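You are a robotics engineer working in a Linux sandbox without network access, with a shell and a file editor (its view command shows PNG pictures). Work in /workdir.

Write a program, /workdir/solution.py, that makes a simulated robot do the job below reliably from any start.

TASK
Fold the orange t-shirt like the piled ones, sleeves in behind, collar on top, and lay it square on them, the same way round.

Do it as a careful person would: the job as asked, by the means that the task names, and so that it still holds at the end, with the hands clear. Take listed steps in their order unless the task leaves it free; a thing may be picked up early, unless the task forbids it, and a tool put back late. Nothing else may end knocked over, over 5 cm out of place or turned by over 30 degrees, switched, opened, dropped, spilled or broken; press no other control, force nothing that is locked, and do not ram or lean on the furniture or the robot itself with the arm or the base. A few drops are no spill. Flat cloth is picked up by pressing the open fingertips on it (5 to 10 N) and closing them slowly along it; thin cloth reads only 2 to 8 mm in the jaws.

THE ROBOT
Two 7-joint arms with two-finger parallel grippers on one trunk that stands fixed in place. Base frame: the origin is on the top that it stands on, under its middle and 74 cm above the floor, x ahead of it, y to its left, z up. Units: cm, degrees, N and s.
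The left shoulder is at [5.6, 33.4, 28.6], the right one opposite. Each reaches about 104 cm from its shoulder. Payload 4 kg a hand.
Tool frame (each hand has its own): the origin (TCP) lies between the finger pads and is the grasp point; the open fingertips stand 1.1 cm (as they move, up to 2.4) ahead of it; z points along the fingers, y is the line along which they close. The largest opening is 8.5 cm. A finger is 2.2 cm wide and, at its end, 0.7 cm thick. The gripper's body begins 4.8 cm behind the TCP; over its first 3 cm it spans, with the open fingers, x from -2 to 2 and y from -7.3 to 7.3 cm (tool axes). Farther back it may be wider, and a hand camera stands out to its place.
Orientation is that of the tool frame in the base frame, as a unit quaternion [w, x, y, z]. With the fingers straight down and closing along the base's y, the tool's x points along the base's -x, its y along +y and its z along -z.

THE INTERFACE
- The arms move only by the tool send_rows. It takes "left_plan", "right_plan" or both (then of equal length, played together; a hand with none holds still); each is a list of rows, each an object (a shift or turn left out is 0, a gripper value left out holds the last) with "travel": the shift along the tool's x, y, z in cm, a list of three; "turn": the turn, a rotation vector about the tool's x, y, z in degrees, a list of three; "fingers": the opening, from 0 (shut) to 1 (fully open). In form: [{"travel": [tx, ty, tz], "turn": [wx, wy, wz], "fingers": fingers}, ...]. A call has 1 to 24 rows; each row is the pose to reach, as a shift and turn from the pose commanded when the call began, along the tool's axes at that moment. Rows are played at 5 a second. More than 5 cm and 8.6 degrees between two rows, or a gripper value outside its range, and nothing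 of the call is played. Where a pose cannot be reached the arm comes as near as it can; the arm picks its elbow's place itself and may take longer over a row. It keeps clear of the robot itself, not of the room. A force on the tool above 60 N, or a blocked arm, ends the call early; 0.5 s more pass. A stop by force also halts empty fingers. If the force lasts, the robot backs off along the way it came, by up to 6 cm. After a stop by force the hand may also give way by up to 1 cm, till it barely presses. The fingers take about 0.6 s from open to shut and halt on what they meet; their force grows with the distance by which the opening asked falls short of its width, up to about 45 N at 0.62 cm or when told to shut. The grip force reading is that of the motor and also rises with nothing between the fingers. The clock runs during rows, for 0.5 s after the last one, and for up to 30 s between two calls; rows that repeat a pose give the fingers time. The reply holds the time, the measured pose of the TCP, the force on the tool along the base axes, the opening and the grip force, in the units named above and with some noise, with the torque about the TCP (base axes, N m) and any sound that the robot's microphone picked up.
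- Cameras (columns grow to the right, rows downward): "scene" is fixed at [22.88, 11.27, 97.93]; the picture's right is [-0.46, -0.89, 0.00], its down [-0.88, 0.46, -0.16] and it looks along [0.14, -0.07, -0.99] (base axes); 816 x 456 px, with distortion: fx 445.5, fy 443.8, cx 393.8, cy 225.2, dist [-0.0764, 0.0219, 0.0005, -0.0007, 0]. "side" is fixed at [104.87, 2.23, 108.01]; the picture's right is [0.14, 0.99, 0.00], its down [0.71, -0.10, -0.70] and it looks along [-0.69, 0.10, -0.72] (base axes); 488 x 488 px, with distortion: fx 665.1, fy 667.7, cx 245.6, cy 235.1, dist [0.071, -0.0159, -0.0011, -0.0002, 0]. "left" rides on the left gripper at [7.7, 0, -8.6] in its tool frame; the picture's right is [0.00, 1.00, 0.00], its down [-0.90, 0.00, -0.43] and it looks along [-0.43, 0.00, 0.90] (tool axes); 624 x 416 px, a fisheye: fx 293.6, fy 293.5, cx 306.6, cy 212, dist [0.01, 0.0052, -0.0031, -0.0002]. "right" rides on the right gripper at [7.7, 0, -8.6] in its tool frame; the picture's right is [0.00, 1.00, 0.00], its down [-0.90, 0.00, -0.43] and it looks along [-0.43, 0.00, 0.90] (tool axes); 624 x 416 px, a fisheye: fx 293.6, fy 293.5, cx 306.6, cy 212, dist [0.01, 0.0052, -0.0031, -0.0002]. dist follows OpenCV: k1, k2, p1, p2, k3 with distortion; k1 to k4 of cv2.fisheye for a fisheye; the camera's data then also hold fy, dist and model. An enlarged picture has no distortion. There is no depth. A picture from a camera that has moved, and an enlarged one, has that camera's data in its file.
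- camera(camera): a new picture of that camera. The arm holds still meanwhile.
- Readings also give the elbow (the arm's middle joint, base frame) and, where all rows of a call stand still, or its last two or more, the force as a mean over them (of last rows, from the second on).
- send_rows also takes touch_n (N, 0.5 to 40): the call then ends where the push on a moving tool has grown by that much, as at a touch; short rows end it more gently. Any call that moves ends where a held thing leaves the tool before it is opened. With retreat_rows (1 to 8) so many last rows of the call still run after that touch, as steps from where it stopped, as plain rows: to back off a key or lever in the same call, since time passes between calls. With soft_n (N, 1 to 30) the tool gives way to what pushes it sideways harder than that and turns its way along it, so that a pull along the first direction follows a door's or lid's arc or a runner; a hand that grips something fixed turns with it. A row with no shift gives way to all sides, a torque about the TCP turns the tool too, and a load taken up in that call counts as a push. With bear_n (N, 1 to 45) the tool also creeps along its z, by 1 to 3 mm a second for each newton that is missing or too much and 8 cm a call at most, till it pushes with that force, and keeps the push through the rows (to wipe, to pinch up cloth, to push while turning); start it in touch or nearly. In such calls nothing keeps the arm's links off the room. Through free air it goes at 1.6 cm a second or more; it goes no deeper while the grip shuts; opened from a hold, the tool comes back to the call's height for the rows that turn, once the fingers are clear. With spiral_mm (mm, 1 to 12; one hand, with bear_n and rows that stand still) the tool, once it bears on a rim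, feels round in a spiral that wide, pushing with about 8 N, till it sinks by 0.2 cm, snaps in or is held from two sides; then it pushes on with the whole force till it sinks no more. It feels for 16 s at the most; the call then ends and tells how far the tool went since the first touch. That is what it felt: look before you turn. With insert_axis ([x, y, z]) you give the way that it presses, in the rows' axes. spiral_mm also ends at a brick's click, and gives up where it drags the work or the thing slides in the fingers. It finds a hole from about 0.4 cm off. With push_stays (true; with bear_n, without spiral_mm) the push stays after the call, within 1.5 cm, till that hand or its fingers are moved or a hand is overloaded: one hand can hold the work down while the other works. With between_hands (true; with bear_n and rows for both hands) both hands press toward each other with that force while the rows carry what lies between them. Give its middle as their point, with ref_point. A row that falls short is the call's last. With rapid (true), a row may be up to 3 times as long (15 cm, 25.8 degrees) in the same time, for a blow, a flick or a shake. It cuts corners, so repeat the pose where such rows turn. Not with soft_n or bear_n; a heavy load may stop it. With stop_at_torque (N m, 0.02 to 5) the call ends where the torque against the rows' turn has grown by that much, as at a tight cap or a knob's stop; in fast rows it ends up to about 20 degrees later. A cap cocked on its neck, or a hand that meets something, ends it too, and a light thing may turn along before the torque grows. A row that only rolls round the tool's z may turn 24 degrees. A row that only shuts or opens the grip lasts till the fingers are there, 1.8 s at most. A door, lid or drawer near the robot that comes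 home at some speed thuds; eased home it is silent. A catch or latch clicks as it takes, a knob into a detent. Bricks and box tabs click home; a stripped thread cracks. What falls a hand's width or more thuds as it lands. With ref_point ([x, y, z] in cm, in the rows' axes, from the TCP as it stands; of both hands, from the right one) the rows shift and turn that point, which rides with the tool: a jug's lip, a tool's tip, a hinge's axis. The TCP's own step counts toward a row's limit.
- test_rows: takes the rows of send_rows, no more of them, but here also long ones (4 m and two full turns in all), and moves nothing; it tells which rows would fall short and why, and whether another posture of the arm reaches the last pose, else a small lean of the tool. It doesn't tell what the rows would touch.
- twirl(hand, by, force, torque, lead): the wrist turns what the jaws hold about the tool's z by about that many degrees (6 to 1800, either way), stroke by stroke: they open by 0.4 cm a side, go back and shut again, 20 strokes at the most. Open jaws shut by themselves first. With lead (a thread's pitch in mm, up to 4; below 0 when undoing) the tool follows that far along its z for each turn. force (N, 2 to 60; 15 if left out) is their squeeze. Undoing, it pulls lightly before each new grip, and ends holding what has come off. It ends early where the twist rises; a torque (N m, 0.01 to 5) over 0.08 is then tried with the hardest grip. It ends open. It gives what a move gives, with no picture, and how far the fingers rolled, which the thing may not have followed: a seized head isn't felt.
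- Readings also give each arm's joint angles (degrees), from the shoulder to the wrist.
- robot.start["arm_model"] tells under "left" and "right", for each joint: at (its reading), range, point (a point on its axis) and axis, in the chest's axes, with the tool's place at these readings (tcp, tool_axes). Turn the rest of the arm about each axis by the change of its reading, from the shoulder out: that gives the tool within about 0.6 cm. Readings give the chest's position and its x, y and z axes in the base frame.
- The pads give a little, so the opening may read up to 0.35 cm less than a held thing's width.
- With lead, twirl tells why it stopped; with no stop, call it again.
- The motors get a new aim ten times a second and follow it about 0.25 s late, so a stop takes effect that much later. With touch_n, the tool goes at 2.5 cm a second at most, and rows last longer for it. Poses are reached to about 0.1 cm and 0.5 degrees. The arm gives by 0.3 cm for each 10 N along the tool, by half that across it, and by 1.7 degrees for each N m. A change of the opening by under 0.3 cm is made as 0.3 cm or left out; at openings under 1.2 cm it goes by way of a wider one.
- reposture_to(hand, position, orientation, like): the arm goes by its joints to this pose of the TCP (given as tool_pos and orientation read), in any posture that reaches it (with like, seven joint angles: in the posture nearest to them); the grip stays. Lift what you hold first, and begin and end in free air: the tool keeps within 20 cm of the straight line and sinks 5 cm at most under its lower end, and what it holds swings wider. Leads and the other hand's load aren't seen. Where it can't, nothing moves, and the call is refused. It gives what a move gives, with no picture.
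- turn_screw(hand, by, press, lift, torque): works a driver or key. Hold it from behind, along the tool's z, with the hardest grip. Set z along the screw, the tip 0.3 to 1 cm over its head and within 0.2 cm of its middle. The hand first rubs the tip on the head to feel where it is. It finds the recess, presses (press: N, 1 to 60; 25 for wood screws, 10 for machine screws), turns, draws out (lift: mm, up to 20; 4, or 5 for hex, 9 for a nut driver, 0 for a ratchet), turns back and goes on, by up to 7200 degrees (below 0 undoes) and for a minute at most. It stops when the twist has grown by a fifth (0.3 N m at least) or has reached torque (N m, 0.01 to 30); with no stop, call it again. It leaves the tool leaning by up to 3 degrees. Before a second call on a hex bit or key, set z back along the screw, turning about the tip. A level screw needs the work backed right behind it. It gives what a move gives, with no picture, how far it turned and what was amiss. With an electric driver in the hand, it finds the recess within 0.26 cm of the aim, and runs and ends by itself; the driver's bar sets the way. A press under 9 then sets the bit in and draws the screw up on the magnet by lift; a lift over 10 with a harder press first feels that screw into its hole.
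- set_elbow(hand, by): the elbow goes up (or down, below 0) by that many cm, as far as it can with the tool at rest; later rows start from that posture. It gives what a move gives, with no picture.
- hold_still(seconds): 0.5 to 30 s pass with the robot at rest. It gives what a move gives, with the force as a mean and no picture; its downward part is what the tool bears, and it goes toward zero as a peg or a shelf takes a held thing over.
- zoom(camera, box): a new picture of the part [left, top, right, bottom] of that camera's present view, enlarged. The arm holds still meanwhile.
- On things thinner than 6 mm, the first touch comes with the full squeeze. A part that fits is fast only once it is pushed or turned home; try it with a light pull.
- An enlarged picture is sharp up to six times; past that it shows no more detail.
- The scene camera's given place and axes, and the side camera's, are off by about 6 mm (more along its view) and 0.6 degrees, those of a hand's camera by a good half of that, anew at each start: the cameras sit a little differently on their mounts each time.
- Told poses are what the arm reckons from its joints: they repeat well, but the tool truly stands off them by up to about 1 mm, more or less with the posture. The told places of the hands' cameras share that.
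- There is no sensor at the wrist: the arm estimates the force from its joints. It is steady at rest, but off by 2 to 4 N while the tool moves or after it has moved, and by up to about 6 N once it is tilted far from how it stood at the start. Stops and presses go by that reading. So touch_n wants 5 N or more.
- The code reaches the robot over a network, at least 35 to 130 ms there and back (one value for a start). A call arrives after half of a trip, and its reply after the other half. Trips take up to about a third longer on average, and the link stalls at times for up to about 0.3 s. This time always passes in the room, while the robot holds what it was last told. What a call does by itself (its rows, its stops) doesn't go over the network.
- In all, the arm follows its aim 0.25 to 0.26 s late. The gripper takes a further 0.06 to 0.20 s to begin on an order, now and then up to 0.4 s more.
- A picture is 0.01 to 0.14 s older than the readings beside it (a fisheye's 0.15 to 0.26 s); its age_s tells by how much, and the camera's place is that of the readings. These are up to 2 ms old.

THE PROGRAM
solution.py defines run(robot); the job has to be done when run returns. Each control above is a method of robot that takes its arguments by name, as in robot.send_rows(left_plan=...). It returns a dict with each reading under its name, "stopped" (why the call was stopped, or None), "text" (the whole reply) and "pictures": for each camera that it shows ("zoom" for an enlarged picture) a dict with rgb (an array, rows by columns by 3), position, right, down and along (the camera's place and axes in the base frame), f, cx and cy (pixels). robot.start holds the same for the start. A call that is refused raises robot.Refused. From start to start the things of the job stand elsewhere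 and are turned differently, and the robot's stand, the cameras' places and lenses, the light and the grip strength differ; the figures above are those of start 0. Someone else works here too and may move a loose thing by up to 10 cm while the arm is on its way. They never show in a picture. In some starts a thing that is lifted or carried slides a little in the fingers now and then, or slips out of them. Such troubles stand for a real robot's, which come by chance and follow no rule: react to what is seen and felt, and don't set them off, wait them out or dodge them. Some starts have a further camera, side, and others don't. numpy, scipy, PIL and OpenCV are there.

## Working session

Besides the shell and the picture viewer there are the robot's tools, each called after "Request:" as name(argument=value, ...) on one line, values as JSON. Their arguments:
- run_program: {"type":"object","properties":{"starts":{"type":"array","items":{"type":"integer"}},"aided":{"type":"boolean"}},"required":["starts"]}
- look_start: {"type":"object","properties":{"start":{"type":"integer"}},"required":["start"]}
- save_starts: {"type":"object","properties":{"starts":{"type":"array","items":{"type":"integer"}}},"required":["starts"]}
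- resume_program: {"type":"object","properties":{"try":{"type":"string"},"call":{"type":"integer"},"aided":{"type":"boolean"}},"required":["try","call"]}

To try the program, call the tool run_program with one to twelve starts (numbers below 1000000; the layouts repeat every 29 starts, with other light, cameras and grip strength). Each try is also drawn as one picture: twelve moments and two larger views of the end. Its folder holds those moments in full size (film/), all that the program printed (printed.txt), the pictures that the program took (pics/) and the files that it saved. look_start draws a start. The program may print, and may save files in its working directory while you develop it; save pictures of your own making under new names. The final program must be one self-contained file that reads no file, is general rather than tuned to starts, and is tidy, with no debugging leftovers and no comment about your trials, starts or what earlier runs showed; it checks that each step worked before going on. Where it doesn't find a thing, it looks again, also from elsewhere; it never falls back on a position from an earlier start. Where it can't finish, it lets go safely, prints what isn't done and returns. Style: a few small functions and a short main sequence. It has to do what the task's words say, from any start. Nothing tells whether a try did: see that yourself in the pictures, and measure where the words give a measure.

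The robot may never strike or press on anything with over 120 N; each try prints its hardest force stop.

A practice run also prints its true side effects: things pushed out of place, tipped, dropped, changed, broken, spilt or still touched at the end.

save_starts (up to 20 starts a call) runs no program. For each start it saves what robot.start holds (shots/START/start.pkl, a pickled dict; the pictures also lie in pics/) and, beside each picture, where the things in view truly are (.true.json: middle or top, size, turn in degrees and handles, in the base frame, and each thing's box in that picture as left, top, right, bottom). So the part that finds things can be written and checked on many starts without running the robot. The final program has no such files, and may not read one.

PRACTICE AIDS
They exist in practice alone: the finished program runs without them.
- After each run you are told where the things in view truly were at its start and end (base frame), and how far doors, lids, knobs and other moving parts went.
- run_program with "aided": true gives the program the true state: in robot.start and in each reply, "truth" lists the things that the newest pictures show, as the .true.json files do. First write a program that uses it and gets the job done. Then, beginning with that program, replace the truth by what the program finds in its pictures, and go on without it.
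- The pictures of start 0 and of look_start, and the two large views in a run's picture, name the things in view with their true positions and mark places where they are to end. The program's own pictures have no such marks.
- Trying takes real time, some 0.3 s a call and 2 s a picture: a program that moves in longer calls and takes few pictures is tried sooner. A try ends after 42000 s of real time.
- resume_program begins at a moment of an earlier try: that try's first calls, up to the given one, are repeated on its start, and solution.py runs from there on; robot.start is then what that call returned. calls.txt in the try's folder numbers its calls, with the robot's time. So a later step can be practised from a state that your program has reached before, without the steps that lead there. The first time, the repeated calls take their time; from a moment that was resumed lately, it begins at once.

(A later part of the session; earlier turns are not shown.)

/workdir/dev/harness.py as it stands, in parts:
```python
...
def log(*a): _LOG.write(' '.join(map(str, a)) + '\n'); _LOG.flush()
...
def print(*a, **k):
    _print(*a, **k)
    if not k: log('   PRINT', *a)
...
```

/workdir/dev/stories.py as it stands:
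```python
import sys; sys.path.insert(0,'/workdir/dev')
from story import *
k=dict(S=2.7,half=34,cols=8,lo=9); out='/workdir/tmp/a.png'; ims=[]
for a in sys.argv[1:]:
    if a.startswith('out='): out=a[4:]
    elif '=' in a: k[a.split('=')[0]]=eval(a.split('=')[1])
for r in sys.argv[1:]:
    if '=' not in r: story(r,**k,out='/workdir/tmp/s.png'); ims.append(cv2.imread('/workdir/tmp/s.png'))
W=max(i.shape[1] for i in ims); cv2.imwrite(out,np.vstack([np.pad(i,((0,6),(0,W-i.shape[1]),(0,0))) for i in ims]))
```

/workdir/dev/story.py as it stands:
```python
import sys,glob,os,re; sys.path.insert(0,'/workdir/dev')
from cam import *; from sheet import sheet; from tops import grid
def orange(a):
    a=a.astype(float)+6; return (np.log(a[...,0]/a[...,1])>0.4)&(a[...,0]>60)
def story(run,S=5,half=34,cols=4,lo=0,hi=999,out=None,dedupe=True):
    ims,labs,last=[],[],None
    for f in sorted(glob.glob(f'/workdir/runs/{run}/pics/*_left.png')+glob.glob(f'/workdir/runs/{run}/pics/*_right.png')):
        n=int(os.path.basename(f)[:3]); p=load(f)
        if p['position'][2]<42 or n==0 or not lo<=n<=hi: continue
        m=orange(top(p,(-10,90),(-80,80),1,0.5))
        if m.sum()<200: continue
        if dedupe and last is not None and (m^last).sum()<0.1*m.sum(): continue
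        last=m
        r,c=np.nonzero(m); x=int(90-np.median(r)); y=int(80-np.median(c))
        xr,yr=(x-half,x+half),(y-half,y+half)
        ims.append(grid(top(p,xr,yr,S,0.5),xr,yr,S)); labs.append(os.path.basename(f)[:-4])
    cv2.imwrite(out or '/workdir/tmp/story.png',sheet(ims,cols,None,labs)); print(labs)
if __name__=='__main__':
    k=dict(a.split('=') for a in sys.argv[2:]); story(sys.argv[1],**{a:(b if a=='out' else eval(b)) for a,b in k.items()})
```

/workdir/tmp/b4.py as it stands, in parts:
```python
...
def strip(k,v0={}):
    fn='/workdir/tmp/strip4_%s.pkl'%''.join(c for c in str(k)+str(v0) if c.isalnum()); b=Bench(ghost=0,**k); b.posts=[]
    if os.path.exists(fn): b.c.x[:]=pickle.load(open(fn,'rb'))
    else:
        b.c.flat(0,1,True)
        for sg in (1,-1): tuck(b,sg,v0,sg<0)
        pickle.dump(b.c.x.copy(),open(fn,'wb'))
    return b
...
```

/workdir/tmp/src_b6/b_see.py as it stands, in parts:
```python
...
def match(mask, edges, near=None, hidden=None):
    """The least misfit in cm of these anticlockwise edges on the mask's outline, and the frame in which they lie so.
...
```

Request:
run_program(starts=[15,16,7,28,21,1], aided=true)

```text
start 15: the program ran to its end; ended at 400 s after 202 calls; force stops 0; side effects: lemon tee is still touched; picture: runs/018_start15/film.png
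truly, at the start (base frame, cm): orange t-shirt middle [28.1, -13.1, 2.6], its own corners (two of the hem, then the upper outer ends) [[26.6, -11.9, 0.1], [28.3, -18.4, 0.1], [29.5, -22.5, 0.5], [23.7, -4.2, 0.1]], the middle of its top edge [25.1, -24.1, 0.1], 24% lying open; folded blue t-shirt middle [29.7, 12.2, 3.1], turned 59.0 degrees; folded green t-shirt middle [30.5, 12.4, 1.0], turned 56.0 degrees
truly, at the end (base frame, cm): orange t-shirt middle [33.2, -27.9, 1.4], its own corners (two of the hem, then the upper outer ends) [[37.6, -13.9, 0.2], [32.5, -13.3, 1.8], [25.2, -43.0, 1.9], [26.1, -15.9, 0.1]], the middle of its top edge [30.5, -40.1, 0.2], 37% lying open; white laundry tub middle [-12.0, -62.0, 5.0], turned 93.0 degrees
Setback: a hand did not get to its place
Setback: a hand was held up
Setback: a hand did not get to its place
Setback: the fingers caught too little cloth
Setback: the fingers caught too little cloth
Setback: the fingers caught too little cloth
Setback: the shirt is out of shape
wall

start 16: the program ran to its end; ended at 360 s after 183 calls; force stops 0; side effects: lemon tee is still touched; picture: runs/018_start16/film.png
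truly, at the start (base frame, cm): orange t-shirt middle [30.5, 3.2, 2.6], its own corners (two of the hem, then the upper outer ends) [[29.0, 4.4, 0.1], [30.1, -2.2, 0.1], [30.9, -6.3, 0.5], [26.9, 12.4, 0.1]], the middle of its top edge [26.4, -7.6, 0.1], 24% lying open; folded blue t-shirt middle [42.8, 29.8, 3.1], turned 16.0 degrees; folded green t-shirt middle [43.4, 29.4, 1.0], turned 14.0 degrees
truly, at the end (base frame, cm): orange t-shirt middle [43.2, 29.8, 5.8], its own corners (two of the hem, then the upper outer ends) [[37.4, 34.6, 5.0], [46.9, 37.2, 4.5], [42.2, 35.5, 5.3], [41.0, 33.0, 5.5]], the middle of its top edge [41.8, 42.6, 4.3], 27% lying open; folded green t-shirt middle [43.6, 30.0, 1.0], turned 13.0 degrees; folded blue t-shirt middle [43.2, 32.0, 3.1], turned 14.0 degrees
wall

start 7: the program ran to its end; ended at 334 s after 174 calls; force stops 0; side effects: lemon tee is still touched; picture: runs/018_start7/film.png
truly, at the start (base frame, cm): orange t-shirt middle [34.7, 6.4, 2.6], its own corners (two of the hem, then the upper outer ends) [[34.7, 8.3, 0.1], [30.7, 2.9, 0.1], [28.3, -0.6, 0.5], [38.8, 15.4, 0.1]], the middle of its top edge [24.2, 1.7, 0.1], 24% lying open; folded blue t-shirt middle [52.8, 23.9, 3.1], turned 33.0 degrees; folded green t-shirt middle [53.9, 24.4, 1.0], turned 30.0 degrees
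truly, at the end (base frame, cm): orange t-shirt middle [26.2, 0.9, 0.7], its own corners (two of the hem, then the upper outer ends) [[27.6, 30.1, 0.2], [46.1, 8.6, 0.7], [33.5, -21.1, 1.2], [34.0, 1.0, 2.2]], the middle of its top edge [15.5, -13.7, 0.7], 61% lying open; folded blue t-shirt middle [52.8, 23.9, 3.1], turned 33.0 degrees; folded green t-shirt middle [53.9, 24.4, 1.0], turned 30.0 degrees
wall

start 28: the program ran to its end; ended at 199 s after 115 calls; force stops 0; side effects: none; picture: runs/018_start28/film.png
truly, at the start (base frame, cm): orange t-shirt middle [21.0, 1.3, 2.6], its own corners (two of the hem, then the upper outer ends) [[19.7, 2.7, 0.1], [20.0, -4.0, 0.1], [20.3, -8.2, 0.5], [18.5, 10.8, 0.1]], the middle of its top edge [15.7, -9.0, 0.1], 24% lying open; folded blue t-shirt middle [46.0, 27.8, 3.1], turned 28.0 degrees; folded green t-shirt middle [46.9, 28.0, 1.0], turned 26.0 degrees
truly, at the end (base frame, cm): orange t-shirt middle [47.2, 27.0, 6.2], its own corners (two of the hem, then the upper outer ends) [[42.8, 30.9, 5.4], [50.2, 31.0, 4.3], [42.9, 32.7, 4.7], [42.6, 30.6, 5.7]], the middle of its top edge [41.8, 39.9, 5.0], 30% lying open
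The shirt lies folded on the pile.

start 21: the program ran to its end; ended at 305 s after 158 calls; force stops 0; side effects: lemon tee is still touched; picture: runs/018_start21/film.png
truly, at the start (base frame, cm): orange t-shirt middle [32.6, -29.3, 2.6], its own corners (two of the hem, then the upper outer ends) [[30.7, -28.9, 0.1], [34.9, -34.1, 0.1], [37.5, -37.4, 0.5], [25.0, -22.9, 0.1]], the middle of its top edge [34.2, -40.7, 0.1], 24% lying open; folded blue t-shirt middle [25.3, 6.5, 3.1], turned 90.0 degrees; folded green t-shirt middle [25.4, 7.4, 1.0], turned 88.0 degrees
truly, at the end (base frame, cm): orange t-shirt middle [15.1, -38.8, 1.5], its own corners (two of the hem, then the upper outer ends) [[13.9, -23.8, 1.1], [31.0, -37.4, 1.9], [15.3, -20.6, 0.9], [15.9, -47.2, 0.1]], the middle of its top edge [22.2, -41.6, 0.2], 33% lying open; white laundry tub middle [-12.5, -72.0, 5.0], turned 94.0 degrees; folded blue t-shirt middle [25.3, 6.5, 3.1], turned 90.0 degrees; folded green t-shirt middle [25.4, 7.4, 1.0], turned 88.0 degrees
Setback: the shirt has slipped from the fingers
wall

start 1: the program ran to its end; ended at 202 s after 115 calls; force stops 0; side effects: none; picture: runs/018_start1/film.png
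truly, at the start (base frame, cm): orange t-shirt middle [22.5, 6.5, 2.6], its own corners (two of the hem, then the upper outer ends) [[21.4, 8.0, 0.1], [21.2, 1.3, 0.1], [21.1, -2.9, 0.5], [20.8, 16.2, 0.1]], the middle of its top edge [16.4, -3.3, 0.1], 24% lying open; folded blue t-shirt middle [49.8, 30.4, 3.1], turned 65.0 degrees; folded green t-shirt middle [50.1, 31.0, 1.0], turned 63.0 degrees
truly, at the end (base frame, cm): orange t-shirt middle [51.8, 29.8, 5.8], its own corners (two of the hem, then the upper outer ends) [[44.3, 25.9, 5.4], [46.1, 32.7, 5.8], [45.1, 30.6, 5.0], [47.9, 31.6, 4.7]], the middle of its top edge [41.5, 36.6, 4.3], 29% lying open
The shirt lies folded on the pile.
```

```bash
cd /workdir; python3 dev/stories.py 018_start15 018_start16 018_start7 018_start21 cols=10; cat > dev/brief.py <<'E'
"""One line per operation of a run."""
import sys,re
for run in sys.argv[1:]:
    print('==',run); out=[]; ms=[]
    for l in open(f'/workdir/runs/{run}/log.txt'):
        l=l.rstrip(); m=re.match(r'(\d+) t(\S+) w\d+ (\S+)',l)
        if m:
            H=re.findall(r'\| (l|r) \[([^]]*)\] F\[[^]]*\] w(\S+) ff(\d+)',l); f=lambda p:','.join('%.0f'%float(a) for a in p.split(',')[:3])
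            if 'press_and' in m[3] and 'TOUCH' not in l: out.append('\n%s t%.0f [%s] %s %s'%(m[1],float(m[2]),' '.join(ms),m[3].split('/')[0],' '.join('%s(%s)%s'%(h,f(p),w) for h,p,w,_ in H))); ms=[]
            elif 'stretch' in m[3] and len(H)==2: out.append('taut%.0f'%abs(complex(*map(float,H[0][1].split(',')[:2]))-complex(*map(float,H[1][1].split(',')[:2]))))
            elif 'let_go' in m[3]: out.append('->'+' '.join('%s(%s)'%(h,f(p).rsplit(',',1)[0]) for h,p,w,_ in H))
            if '!!' in l and 'TOUCH' not in l and "None ['stops so far" not in l: out.append('\n    %s %s !!%s\n'%(m[1],m[3],l.split('!!')[1][:170]))
        elif l.startswith('   match'): ms.append(l.split()[2])
        elif l.startswith('   ready'): ms.append('R'+l.split()[1][0]+l.split()[4][0])
        elif l.startswith(('   PRINT','   flaws','   box','Trace','  File')): out.append('<'+l.strip().replace('PRINT ','').replace("'",'')+'>')
    print(' '.join(out))
E
python3 dev/brief.py 018_start15 018_start16 018_start7 018_start21 018_start1 018_start28
```

```text
['011_right', '029_right', '052_right', '109_right', '132_right', '151_right', '184_right', '203_right', '222_right']
['011_left', '030_left', '052_left', '076_right', '098_right', '116_right', '139_left', '157_left', '177_left', '195_left', '197_left']
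['011_left', '029_right', '051_left', '073_right', '090_left', '112_left', '130_right', '152_right', '169_right', '184_right']
['011_right', '029_right', '052_right', '075_right', '091_right', '113_right', '128_right', '150_right', '166_right']
== 018_start15

13 t36 [1.96 1.72 1.27 1.18] draw_out r(23,-2,0)0.43 ->r(30,-50) 
30 t65 [] open_out l(32,-12,1)0.33 r(29,-50,0)0.59 taut43 ->l(16,-9) r(9,-50) 
    43 spread/pinch/travel !! None ['left hand out of reach, approached as far as the arm can: row 11 (row 11: the arm would meet the other arm; short by 4.2 cm and 7.0 degrees)']
 <Setback: a hand did not get to its place> 
57 t121 [1.29 0.59 1.23 1.25 1.30 0.58 1.22 1.24] spread l(10,-50,1)0.73 r(36,-52,0)0.26 
    58 spread/hang/carry !! None ["left hand out of reach, approached as far as the arm can: row 3 (row 3: the arm would meet the robot's body; short by 1.2 cm and 1.0 degrees)"]
 
    60 spread/hang/carry !! None ["left hand out of reach, approached as far as the arm can: row 1 (row 1: the arm would meet the robot's body; short by 4.0 cm and 4.0 degrees)"]
 <Setback: a hand was held up> ->l(10,-46) r(37,-46) 
    63 look_for_shirt/look_at/travel !! None ['left hand out of reach, approached as far as the arm can: row 2 (row 2: the arm would meet the other arm; short by 2.7 cm and 5.0 degrees)', 'the right upper arm 
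 <Setback: a hand did not get to its place> 
    64 look_for_shirt/look_at/travel !! None ['the right upper arm leant on something, up to 24 N']
 
76 t162 [1.30 0.39 1.21 1.28] spread l(44,-27,0)0.23 r(35,-52,0)0.33 ->l(24,-1) r(50,-6) 
93 t197 [0.76 0.50 0.71 0.96 RFT] spread l(23,-6,0)0.43 r(49,-11,0)0.23 ->l(49,-35) r(25,-44) 
114 t244 [0.66 0.45 0.78 0.84 RTT 0.66] tuck l(17,-5,0)0.43 r(28,-39,0)0.26 ->l(15,-5) r(26,-39) 
130 t269 [0.67] tuck l(32,0,4)0.0 r(44,-33,0)0.2 <Setback: the fingers caught too little cloth> ->l(32,0) r(44,-32) 
140 t288 [0.80] tuck l(32,-1,4)0.0 r(44,-32,0)0.49 <Setback: the fingers caught too little cloth> ->l(32,-1) r(44,-32) 
150 t307 [1.07] tuck l(32,-2,4)0.0 r(44,-32,0)0.53 <Setback: the fingers caught too little cloth> ->l(32,-2) r(44,-32) <Setback: the shirt is out of shape> 
161 t331 [1.45 1.50 1.21 1.14 1.02] draw_out r(34,-37,0)0.53 ->r(30,-50) 
177 t358 [] open_out l(30,-13,1)0.26 r(31,-53,0)0.43 taut48 ->l(17,-4) r(9,-50) 
193 t388 [1.65 1.25 0.74 0.98] draw_out r(19,-7,0)0.4 <wall>
== 018_start16

13 t38 [1.97 1.74 1.28 1.17] draw_out r(26,14,0)0.45 ->r(30,-18) 
30 t69 [] open_out l(18,19,1)0.35 r(29,-17,1)0.61 taut43 ->l(23,28) r(8,-12) 
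49 t103 [1.30 0.49 1.17 1.20] spread l(9,-12,1)0.45 r(38,-9,0)0.32 ->l(37,-20) r(8,-19) 
67 t144 [1.26 0.53 0.66 1.21] spread l(9,-15,0)0.19 r(35,-12,1)0.45 ->l(36,-19) r(9,-19) 
84 t183 [1.36 0.79 1.21 0.80] draw_out r(18,19,0)0.38 ->r(22,-23) 
102 t217 [] open_out l(19,21,1)0.38 r(22,-23,1)0.38 taut51 ->l(25,34) r(8,-14) 
122 t254 [1.46 1.36 0.48 0.45] spread l(41,4,0)0.29 r(20,-9,0)0.29 ->l(15,22) r(39,18) 
141 t290 [0.71 0.36 0.97 0.48 RTT 0.61] tuck l(17,18,1)0.38 r(8,-16,1)0.38 ->l(15,19) r(6,-16) 
158 t316 [0.62] tuck l(32,16,0)0.38 r(24,-20,0)0.32 ->l(33,16) r(25,-20) <box (20.6,0.6) 77.8 42.2 x 18.9> 
177 t350 [0.51] pile_up l(26,-2,0)0.8 r(15,0,1)0.7 <wall>
== 018_start7

13 t35 [1.96 1.72 1.27 1.15] draw_out r(39,18,0)0.4 ->r(32,-20) 
30 t64 [] open_out l(20,16,1)0.4 r(32,-20,1)0.47 taut43 ->l(26,26) r(11,-13) 
48 t95 [1.29 0.55 1.24 1.28] spread l(13,-12,0)0.47 r(41,-13,0)0.32 ->l(36,-21) r(9,-16) 
64 t130 [1.31 0.82 0.97 1.15] draw_out l(39,16,0)0.32 ->l(33,-10) 
81 t160 [] open_out l(38,32,0)0.36 r(33,-9,0)0.4 taut47 ->l(26,28) r(10,-16) 
100 t196 [1.35 0.52 1.26 1.23] spread l(45,12,0)0.29 r(39,-14,0)0.44 ->l(36,-21) r(10,-16) 
117 t228 [0.97 0.68 0.89 0.96 RFT] spread l(11,-14,0)0.36 r(36,-17,0)0.4 ->l(36,-21) r(10,-17) 
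136 t270 [1.42 0.66 1.09 0.95] spread l(36,-17,1)0.44 r(9,-14,1)0.4 ->l(36,-21) r(10,-16) 
150 t297 [1.32 0.71 0.95 0.93] draw_out r(29,18,0)0.32 ->r(32,-20) 
166 t322 [] open_out l(16,12,0)0.32 r(30,-21,1)0.36 taut43 <wall>
== 018_start21

13 t37 [1.97 1.72 1.30 1.17] draw_out r(23,-23,1)0.44 ->r(28,-52) 
30 t68 [] open_out l(27,-13,0)0.2 r(27,-52,0)0.48 taut47 ->l(15,-7) r(6,-52) 
49 t103 [1.54 1.18 0.64 0.91] spread l(35,-34,1)0.4 r(14,-48,1)0.4 ->l(18,-43) r(43,-47) 
65 t138 [1.48 0.83 1.20 1.15] draw_out r(28,-9,0)0.4 ->r(27,-53) 
81 t167 [] open_out l(33,-12,0)0.4 r(26,-52,0)0.4 taut46 ->l(14,-7) r(7,-52) 
98 t200 [1.37 1.18 0.67 0.71] draw_out r(16,-6,0)0.44 ->r(27,-52) 
114 t227 [] open_out l(26,-17,1)0.28 r(27,-52,0)0.44 taut48 <Setback: the shirt has slipped from the fingers> ->r(33,-24) 
132 t259 [2.01 1.80 1.65 1.69] draw_out r(22,-23,1)0.48 ->r(27,-52) 
149 t289 [] open_out l(32,-34,1)0.4 r(25,-51,0)0.48 taut23 ->l(11,-25) r(8,-46) <wall>
== 018_start1

14 t38 [1.97 1.74 1.30 1.18] draw_out r(19,18,0)0.29 ->r(22,-25) 
31 t68 [] open_out l(24,14,1)0.32 r(23,-23,1)0.4 taut43 ->l(23,31) r(8,-9) 
49 t97 [1.33 0.34 1.25 1.24] spread l(44,10,0)0.36 r(32,-14,0)0.36 ->l(36,-19) r(10,-14) 
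67 t127 [0.53 0.47 0.95 0.85 RTT 0.53] tuck l(20,22,1)0.36 r(14,-12,0)0.4 ->l(18,23) r(12,-12) 
84 t154 [0.69] tuck l(35,20,0)0.32 r(30,-16,0)0.36 ->l(36,20) r(30,-16) <box (23.7,4.1) 81.7 42.7 x 18.6> 
103 t184 [0.65] pile_up l(29,2,1)0.76 r(18,4,1)0.68 ->l(60,31) r(56,21) <flaws {edges: 0.43, size: 0.5, sticks: 0.61, is: 0.62, front: 0.9, pile: 0.0}> <The shirt lies folded on the pile.>
== 018_start28

13 t35 [1.97 1.74 1.28 1.18] draw_out r(18,12,0)0.4 ->r(25,-20) 
30 t64 [] open_out l(19,18,1)0.36 r(25,-20,1)0.4 taut43 ->l(23,28) r(8,-12) 
48 t94 [1.41 0.62 1.03 1.11] spread l(47,8,0)0.24 r(32,-14,0)0.43 ->l(45,-2) r(22,-16) 
66 t123 [0.68 0.61 0.93 0.90 RTT 0.69] tuck l(6,18,1)0.36 r(24,-11,1)0.29 ->l(4,17) r(22,-12) 
84 t153 [0.46] tuck l(17,26,1)0.36 r(38,-2,0)0.36 ->l(17,27) r(39,-2) <box (20.4,7.2) 127.1 42.1 x 18.7> 
102 t181 [0.68] pile_up l(25,9,1)0.6 r(17,3,1)0.6 ->l(55,22) r(46,17) <flaws {edges: 0.71, size: 0.96, sticks: 0.81, is: 0.79, front: 0.57, pile: 0.0}> <The shirt lies folded on the pile.>
```

```bash
cd /workdir; ls; wc -l src/*.py; ls tries 2>/dev/null | tail -20
```

```text
dev
pics
runs
shots
solution.py
src
start0
tmp
   68 src/a_base.py
  205 src/b_see.py
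  265 src/c_arm.py
  634 src/d_job.py
 1172 total
```

View /workdir/tmp/a.png

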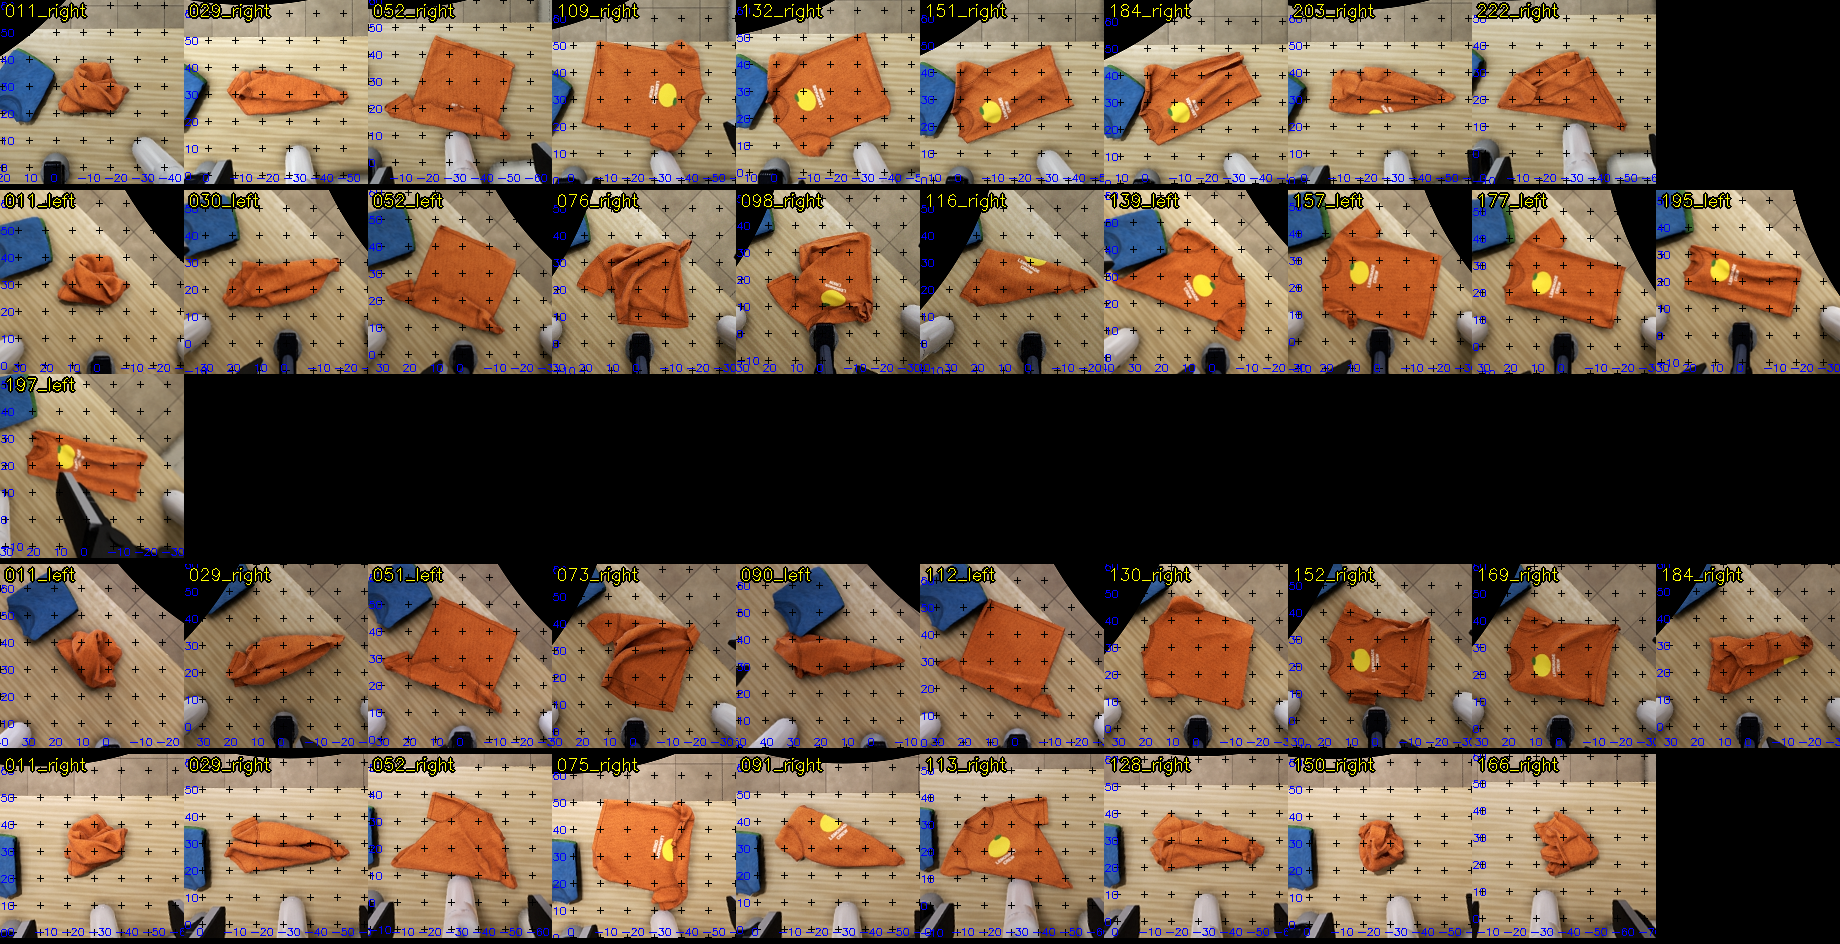

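```bash
cd /workdir; cat src/a_base.py src/b_see.py
```

```text
"""Fold the orange t-shirt like the piled ones and lay it square on them.

Places on the table are complex numbers (x + iy, cm) and directions are unit complex numbers.
A tool pose is [x, y, z, yaw, lean x, lean y]: the fingers point down but for the lean, and
yaw is the bearing of the hand's camera.
"""
import contextlib
import itertools
from collections import namedtuple

import cv2
import numpy as np
from scipy import ndimage
from scipy.spatial import cKDTree
from scipy.spatial.transform import Rotation


class Setback(Exception):
    """A step did not come out as it should."""


class Impasse(Exception):
    """The job cannot be finished."""


def heading(degrees):
    return np.exp(1j * np.radians(degrees))


def bearing(direction):
    return np.degrees(np.angle(direction))


def unit(vector):
    return vector / (np.abs(vector) + 1e-9)


def wrap(degrees):
    return (degrees + 180) % 360 - 180


def over(value):
    return np.maximum(value, 0)


def cheapest(results):
    return min(results, key=lambda result: result[0])


def xy(places):
    return np.stack([np.real(places), np.imag(places)], -1)


def trace(corners, step=0.5):
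    """Evenly spaced points along a line through the corners."""
    corners = np.asarray(corners, complex)
    along = np.r_[0, np.cumsum(np.abs(np.diff(corners)))]
    return np.interp(np.arange(step / 2, along[-1], step), along, corners)


class Frame(namedtuple("Frame", "origin ahead")):
    """A place and a direction on the table; local points are ahead + i * leftward."""

    def world(self, local):
        return self.origin + self.ahead * local

    def local(self, world):
        return (world - self.origin) / self.ahead


# ---------------------------------------------------------------- seeing

CELL = 0.25
MAP_CORNER = -20 - 90j
MAP = MAP_CORNER + CELL * (np.arange(480)[:, None] + 1j * np.arange(720))


def lookup(layer, places):
    """The values of a map layer at these places."""
    cells = np.rint(xy(np.asarray(places) - MAP_CORNER) / CELL).astype(int)
    return layer[np.clip(cells[..., 0], 0, MAP.shape[0] - 1), np.clip(cells[..., 1], 0, MAP.shape[1] - 1)]


def disc(radius):
    size = 2 * round(radius / CELL) + 1
    return cv2.getStructuringElement(cv2.MORPH_ELLIPSE, (size, size))


def morph(mask, operation, radius):
    return cv2.morphologyEx(mask.astype(np.uint8), operation, disc(radius)) > 0


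def depth_in(mask):
    """How far each cell lies inside the mask, in cm; below 0 outside."""
    inside, outside = (cv2.distanceTransform(m.astype(np.uint8), cv2.DIST_L2, 5) for m in (mask, ~mask))
    return CELL * np.clip(inside - outside - np.where(mask, 0.5, -0.5), -400, 400)


def largest(mask):
    labels, count = ndimage.label(mask)
    return labels == 1 + np.argmax(np.bincount(labels.ravel())[1:]) if count else mask


def area(mask):
    return mask.sum() * CELL ** 2


def outline(mask):
    """The points round a mask, anticlockwise."""
    ring = max(cv2.findContours(mask.astype(np.uint8), cv2.RETR_EXTERNAL, cv2.CHAIN_APPROX_NONE)[0], key=len)
    return trace(MAP[ring[:, 0, 1], ring[:, 0, 0]], CELL)


def from_above(picture, height):
    """A hand camera's picture redrawn on the map, for things at that height; black where unseen."""
    rays = np.dstack([MAP.real, MAP.imag, np.full(MAP.shape, height)]) - picture["position"]
    right, down, along = (rays @ np.asarray(picture[axis]) for axis in ("right", "down", "along"))
    off_axis = np.hypot(right, down) + 1e-9
    angle = np.arctan2(off_axis, along)
    scale = angle * np.polyval([*picture["dist"][3::-1], 1], angle ** 2) / off_axis
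    columns = np.where(angle < 1.05, right * scale * picture["f"] + picture["cx"], -9)
    rows = down * scale * picture["fy"] + picture["cy"]
    return cv2.remap(picture["rgb"], columns.astype(np.float32), rows.astype(np.float32), cv2.INTER_LINEAR)


def tints(image, blur):
    """Redness, yellowness and brightness of each cell."""
    smooth = cv2.GaussianBlur(image.astype(np.float32), (0, 0), blur / CELL)
    red, green, blue = np.log(smooth + 6).transpose(2, 0, 1)
    return red - green, green - blue, smooth.max(2)


View = namedtuple("View", "shirt printed blue seen")


def read_view(picture, height=0.4):
    """Masks of the orange shirt, its yellow print, the blue pile and all that the picture shows."""
    image = from_above(picture, height)
    redness, yellowness, brightness = tints(image, 0.2)
    seen = morph(brightness > 28, cv2.MORPH_OPEN, 0.5)
    bare = seen & (np.abs(redness - 0.2) < 0.3)
    bare_red, bare_yellow = (np.median(tint[bare]) if bare.any() else 0.2 for tint in (redness, yellowness))
    orange = seen & (redness > bare_red + 0.26)
    if area(orange) > 50:
        orange &= redness > (bare_red + np.percentile(redness[orange], 30)) / 2 - 0.03
    printed = morph(seen & ~orange & (yellowness > bare_yellow + 0.45), cv2.MORPH_OPEN, 0.5)
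    printed &= morph(orange, cv2.MORPH_DILATE, 3)
    shirt = morph(morph(orange | printed, cv2.MORPH_CLOSE, 0.5), cv2.MORPH_OPEN, 0.5)
    shirt = ndimage.binary_fill_holes(largest(shirt))
    blue = largest(morph(seen & (redness + yellowness < bare_red + bare_yellow - 0.65), cv2.MORPH_OPEN, 0.5))
    return View(shirt, printed & shirt, ndimage.binary_fill_holes(blue), seen)


def grain_of(image):
    """The run of the stripes at each cell, as a doubled angle; long where they are all parallel."""
    shade = np.log(image[..., 1].astype(np.float32) + 6)
    slope_x, slope_y = np.gradient(cv2.GaussianBlur(shade, (0, 0), 1) - cv2.GaussianBlur(shade, (0, 0), 4))
    return ndimage.gaussian_filter(unit((slope_x + 1j * slope_y) ** 2), 1.5 / CELL)


def woodiness(picture):
    """How much each cell looks like the top before the robot (-2 to 2, 0 if unknown), and its grain."""
    image, view = from_above(picture, 0), read_view(picture)
    redness, yellowness, brightness = tints(image, 0.7)
    cloth = morph(view.shirt | view.blue, cv2.MORPH_DILATE, 4)
    known = morph(view.seen & (brightness > 55), cv2.MORPH_ERODE, 2.5) & ~cloth
    sample = known & (np.abs(MAP - 20) < 25)
    hue, grain = yellowness - 1.7 * redness, grain_of(image)
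    run = unit((grain * np.abs(grain) ** 6)[sample].sum())
    score = np.clip((hue - np.percentile(hue[sample], 60)) / 0.03 + 1.2, -1, 1)
    score += np.clip(((grain / run).real - 0.45) / 0.25, -1, 1)
    return np.where(cloth, 1, score * known), run


def find_table(pictures):
    """The bare table top: the rectangle that holds the most wood, less what stands on it."""
    scores, runs = zip(*map(woodiness, pictures))
    wood, places = ((np.sum(scores, 0) - 0.3) * (MAP.real > 10))[::2, ::2].ravel(), MAP[::2, ::2].ravel()
    best = -np.inf
    for across in np.sqrt(unit(sum(runs))) * heading(np.arange(-2, 2.1)):
        ways = across * 1j ** np.arange(4)
        reach = (places / ways[:, None]).real
        least = (FOOTINGS / ways[:, None]).real.max(1) + 4
        edges = least + 20
        for side in [*range(4)] * 2:
            within = np.delete(reach < edges[:, None], side, 0).all(0) & (reach[side] > least[side])
            gain = np.cumsum(np.bincount((2 * (reach[side, within] - least[side])).astype(int), wood[within], 1))
            edges[side] = least[side] + (1 + np.argmax(gain)) / 2
        total = wood[(reach < edges[:, None]).all(0)].sum()
        if total > best:
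            best, top = total, ((MAP / ways[:, None, None]).real < edges[:, None, None]).all(0)
    foreign = ndimage.gaussian_filter(np.max(scores, 0), 2 / CELL) < 0.2
    foreign = morph(foreign & top & (MAP.real > 20), cv2.MORPH_OPEN, 4)
    return top, morph(foreign, cv2.MORPH_DILATE, 4)


Box = namedtuple("Box", "frame length width")
PILE_TOP = 4.2


def find_pile(view):
    """The top shirt of the pile, its frame pointing to the collar, and whether it is in full view."""
    middle, size, angle = cv2.minAreaRect(xy(outline(view.blue)).astype(np.float32))
    width, length = sorted(size)
    frame = Frame(complex(*middle), heading(angle + 90 * (size[1] > size[0])))
    local = frame.local(MAP[view.blue])
    central = local.real[np.abs(local.imag) < 2]
    if central.max() + central.min() > 0:
        frame = Frame(frame.origin, -frame.ahead)
    hidden = morph(view.blue, cv2.MORPH_DILATE, 1.5) & view.shirt
    return Box(frame, length, width), area(view.blue) > 0.85 * length * width and area(hidden) < 9


# The flat shirt from the middle between its neck points: toward the collar + i * across.
NECK, SHOULDER, CUFF, ARMPIT, HEM = 5.35j, -4.2 + 14j, -12.7 + 24.3j, -17.4 + 15.3j, -41.5 + 15.3j
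NECKLINE = [np.conj(NECK), -1.4 - 2.6j, -1.7, -1.4 + 2.6j, NECK]
UPPER_EDGE = [[-2 - 9.5j, *NECKLINE, SHOULDER, CUFF, -18.6 + 20.3j, ARMPIT]]
YOKE = [[-2.7 - 11j, *NECKLINE, -2.7 + 11j]]
SKIRT = [[HEM + 17, HEM, np.conj(HEM), np.conj(HEM) + 17]]


def mirrored(edges):
    return [np.conj(edge[::-1]) for edge in edges]


def frames_round(frame, shift, turn, shifts=5, turns=5):
    steps = np.linspace(-shift, shift, shifts)
    x, y, angle = (grid.reshape(-1, 1) for grid in np.meshgrid(steps, steps, np.linspace(-turn, turn, turns)))
    return Frame(frame.origin + x + 1j * y, frame.ahead * heading(angle))


def match(mask, edges, near=None, hidden=None):
    """The least misfit in cm of these anticlockwise edges on the mask's outline, and the frame in which they lie so.

    Where a map layer tells that cloth may be hidden, a miss counts for little.
    """
    lines = [trace(edge, 1.0) for edge in edges]
    inward = np.concatenate([1j * unit(np.gradient(line)) for line in lines])
    points, depth = np.concatenate(lines), depth_in(mask)
    pivot = points.mean()
    probes, wanted = np.r_[points + 0.6 * inward, points - 0.6 * inward] - pivot, np.repeat([0.6, -0.6], len(points))
    worst = np.full(MAP.shape, 2.5) if hidden is None else np.where(hidden & (depth > -7), 0.8, 2.5)

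    def best(frames, every=1):
        places = frames.world(probes[::every])
        misses = np.minimum(np.abs(lookup(depth, places) - wanted[::every]), lookup(worst, places))
        errors = np.sqrt((misses ** 2).mean(1))
        return [(errors[k], Frame(frames.origin[k, 0], frames.ahead[k, 0])) for k in np.argsort(errors)[:12]]

    if near:
        seeds = best(frames_round(Frame(near.world(pivot), near.ahead), 12, 24, 25, 13), 2)[:1]
    else:
        spots = MAP[::5, ::5][depth[::5, ::5] > -3]
        origins, angles = (grid.reshape(-1, 1) for grid in np.meshgrid(spots, np.arange(0, 360, 8)))
        seeds = best(Frame(origins, heading(angles)), 3)
    for shift, turn in ((1, 4), (0.3, 1.2)):
        seeds = [best(frames_round(frame, shift, turn))[0] for _, frame in seeds]
    error, frame = cheapest(seeds)
    return error, Frame(frame.world(-pivot), frame.ahead)


def corner_at(mask, tip):
    """A frame at a place on the mask's outline that points out of the mask."""
    return Frame(tip, unit(tip - MAP[mask & (np.abs(MAP - tip) < 5)].mean()))


def box_round(mask, ahead):
    """The tightest box round a mask that points roughly that way."""
    directions = ahead * heading(np.arange(-20, 20.1, 0.5))
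    local = xy(outline(mask) / directions[:, None])
    low, high = np.percentile(local, [2, 98], axis=1)
    k = np.argmin((high - low).prod(1))
    return Box(Frame(complex(*(high + low)[k] / 2) * directions[k], directions[k]), *(high - low)[k])
```

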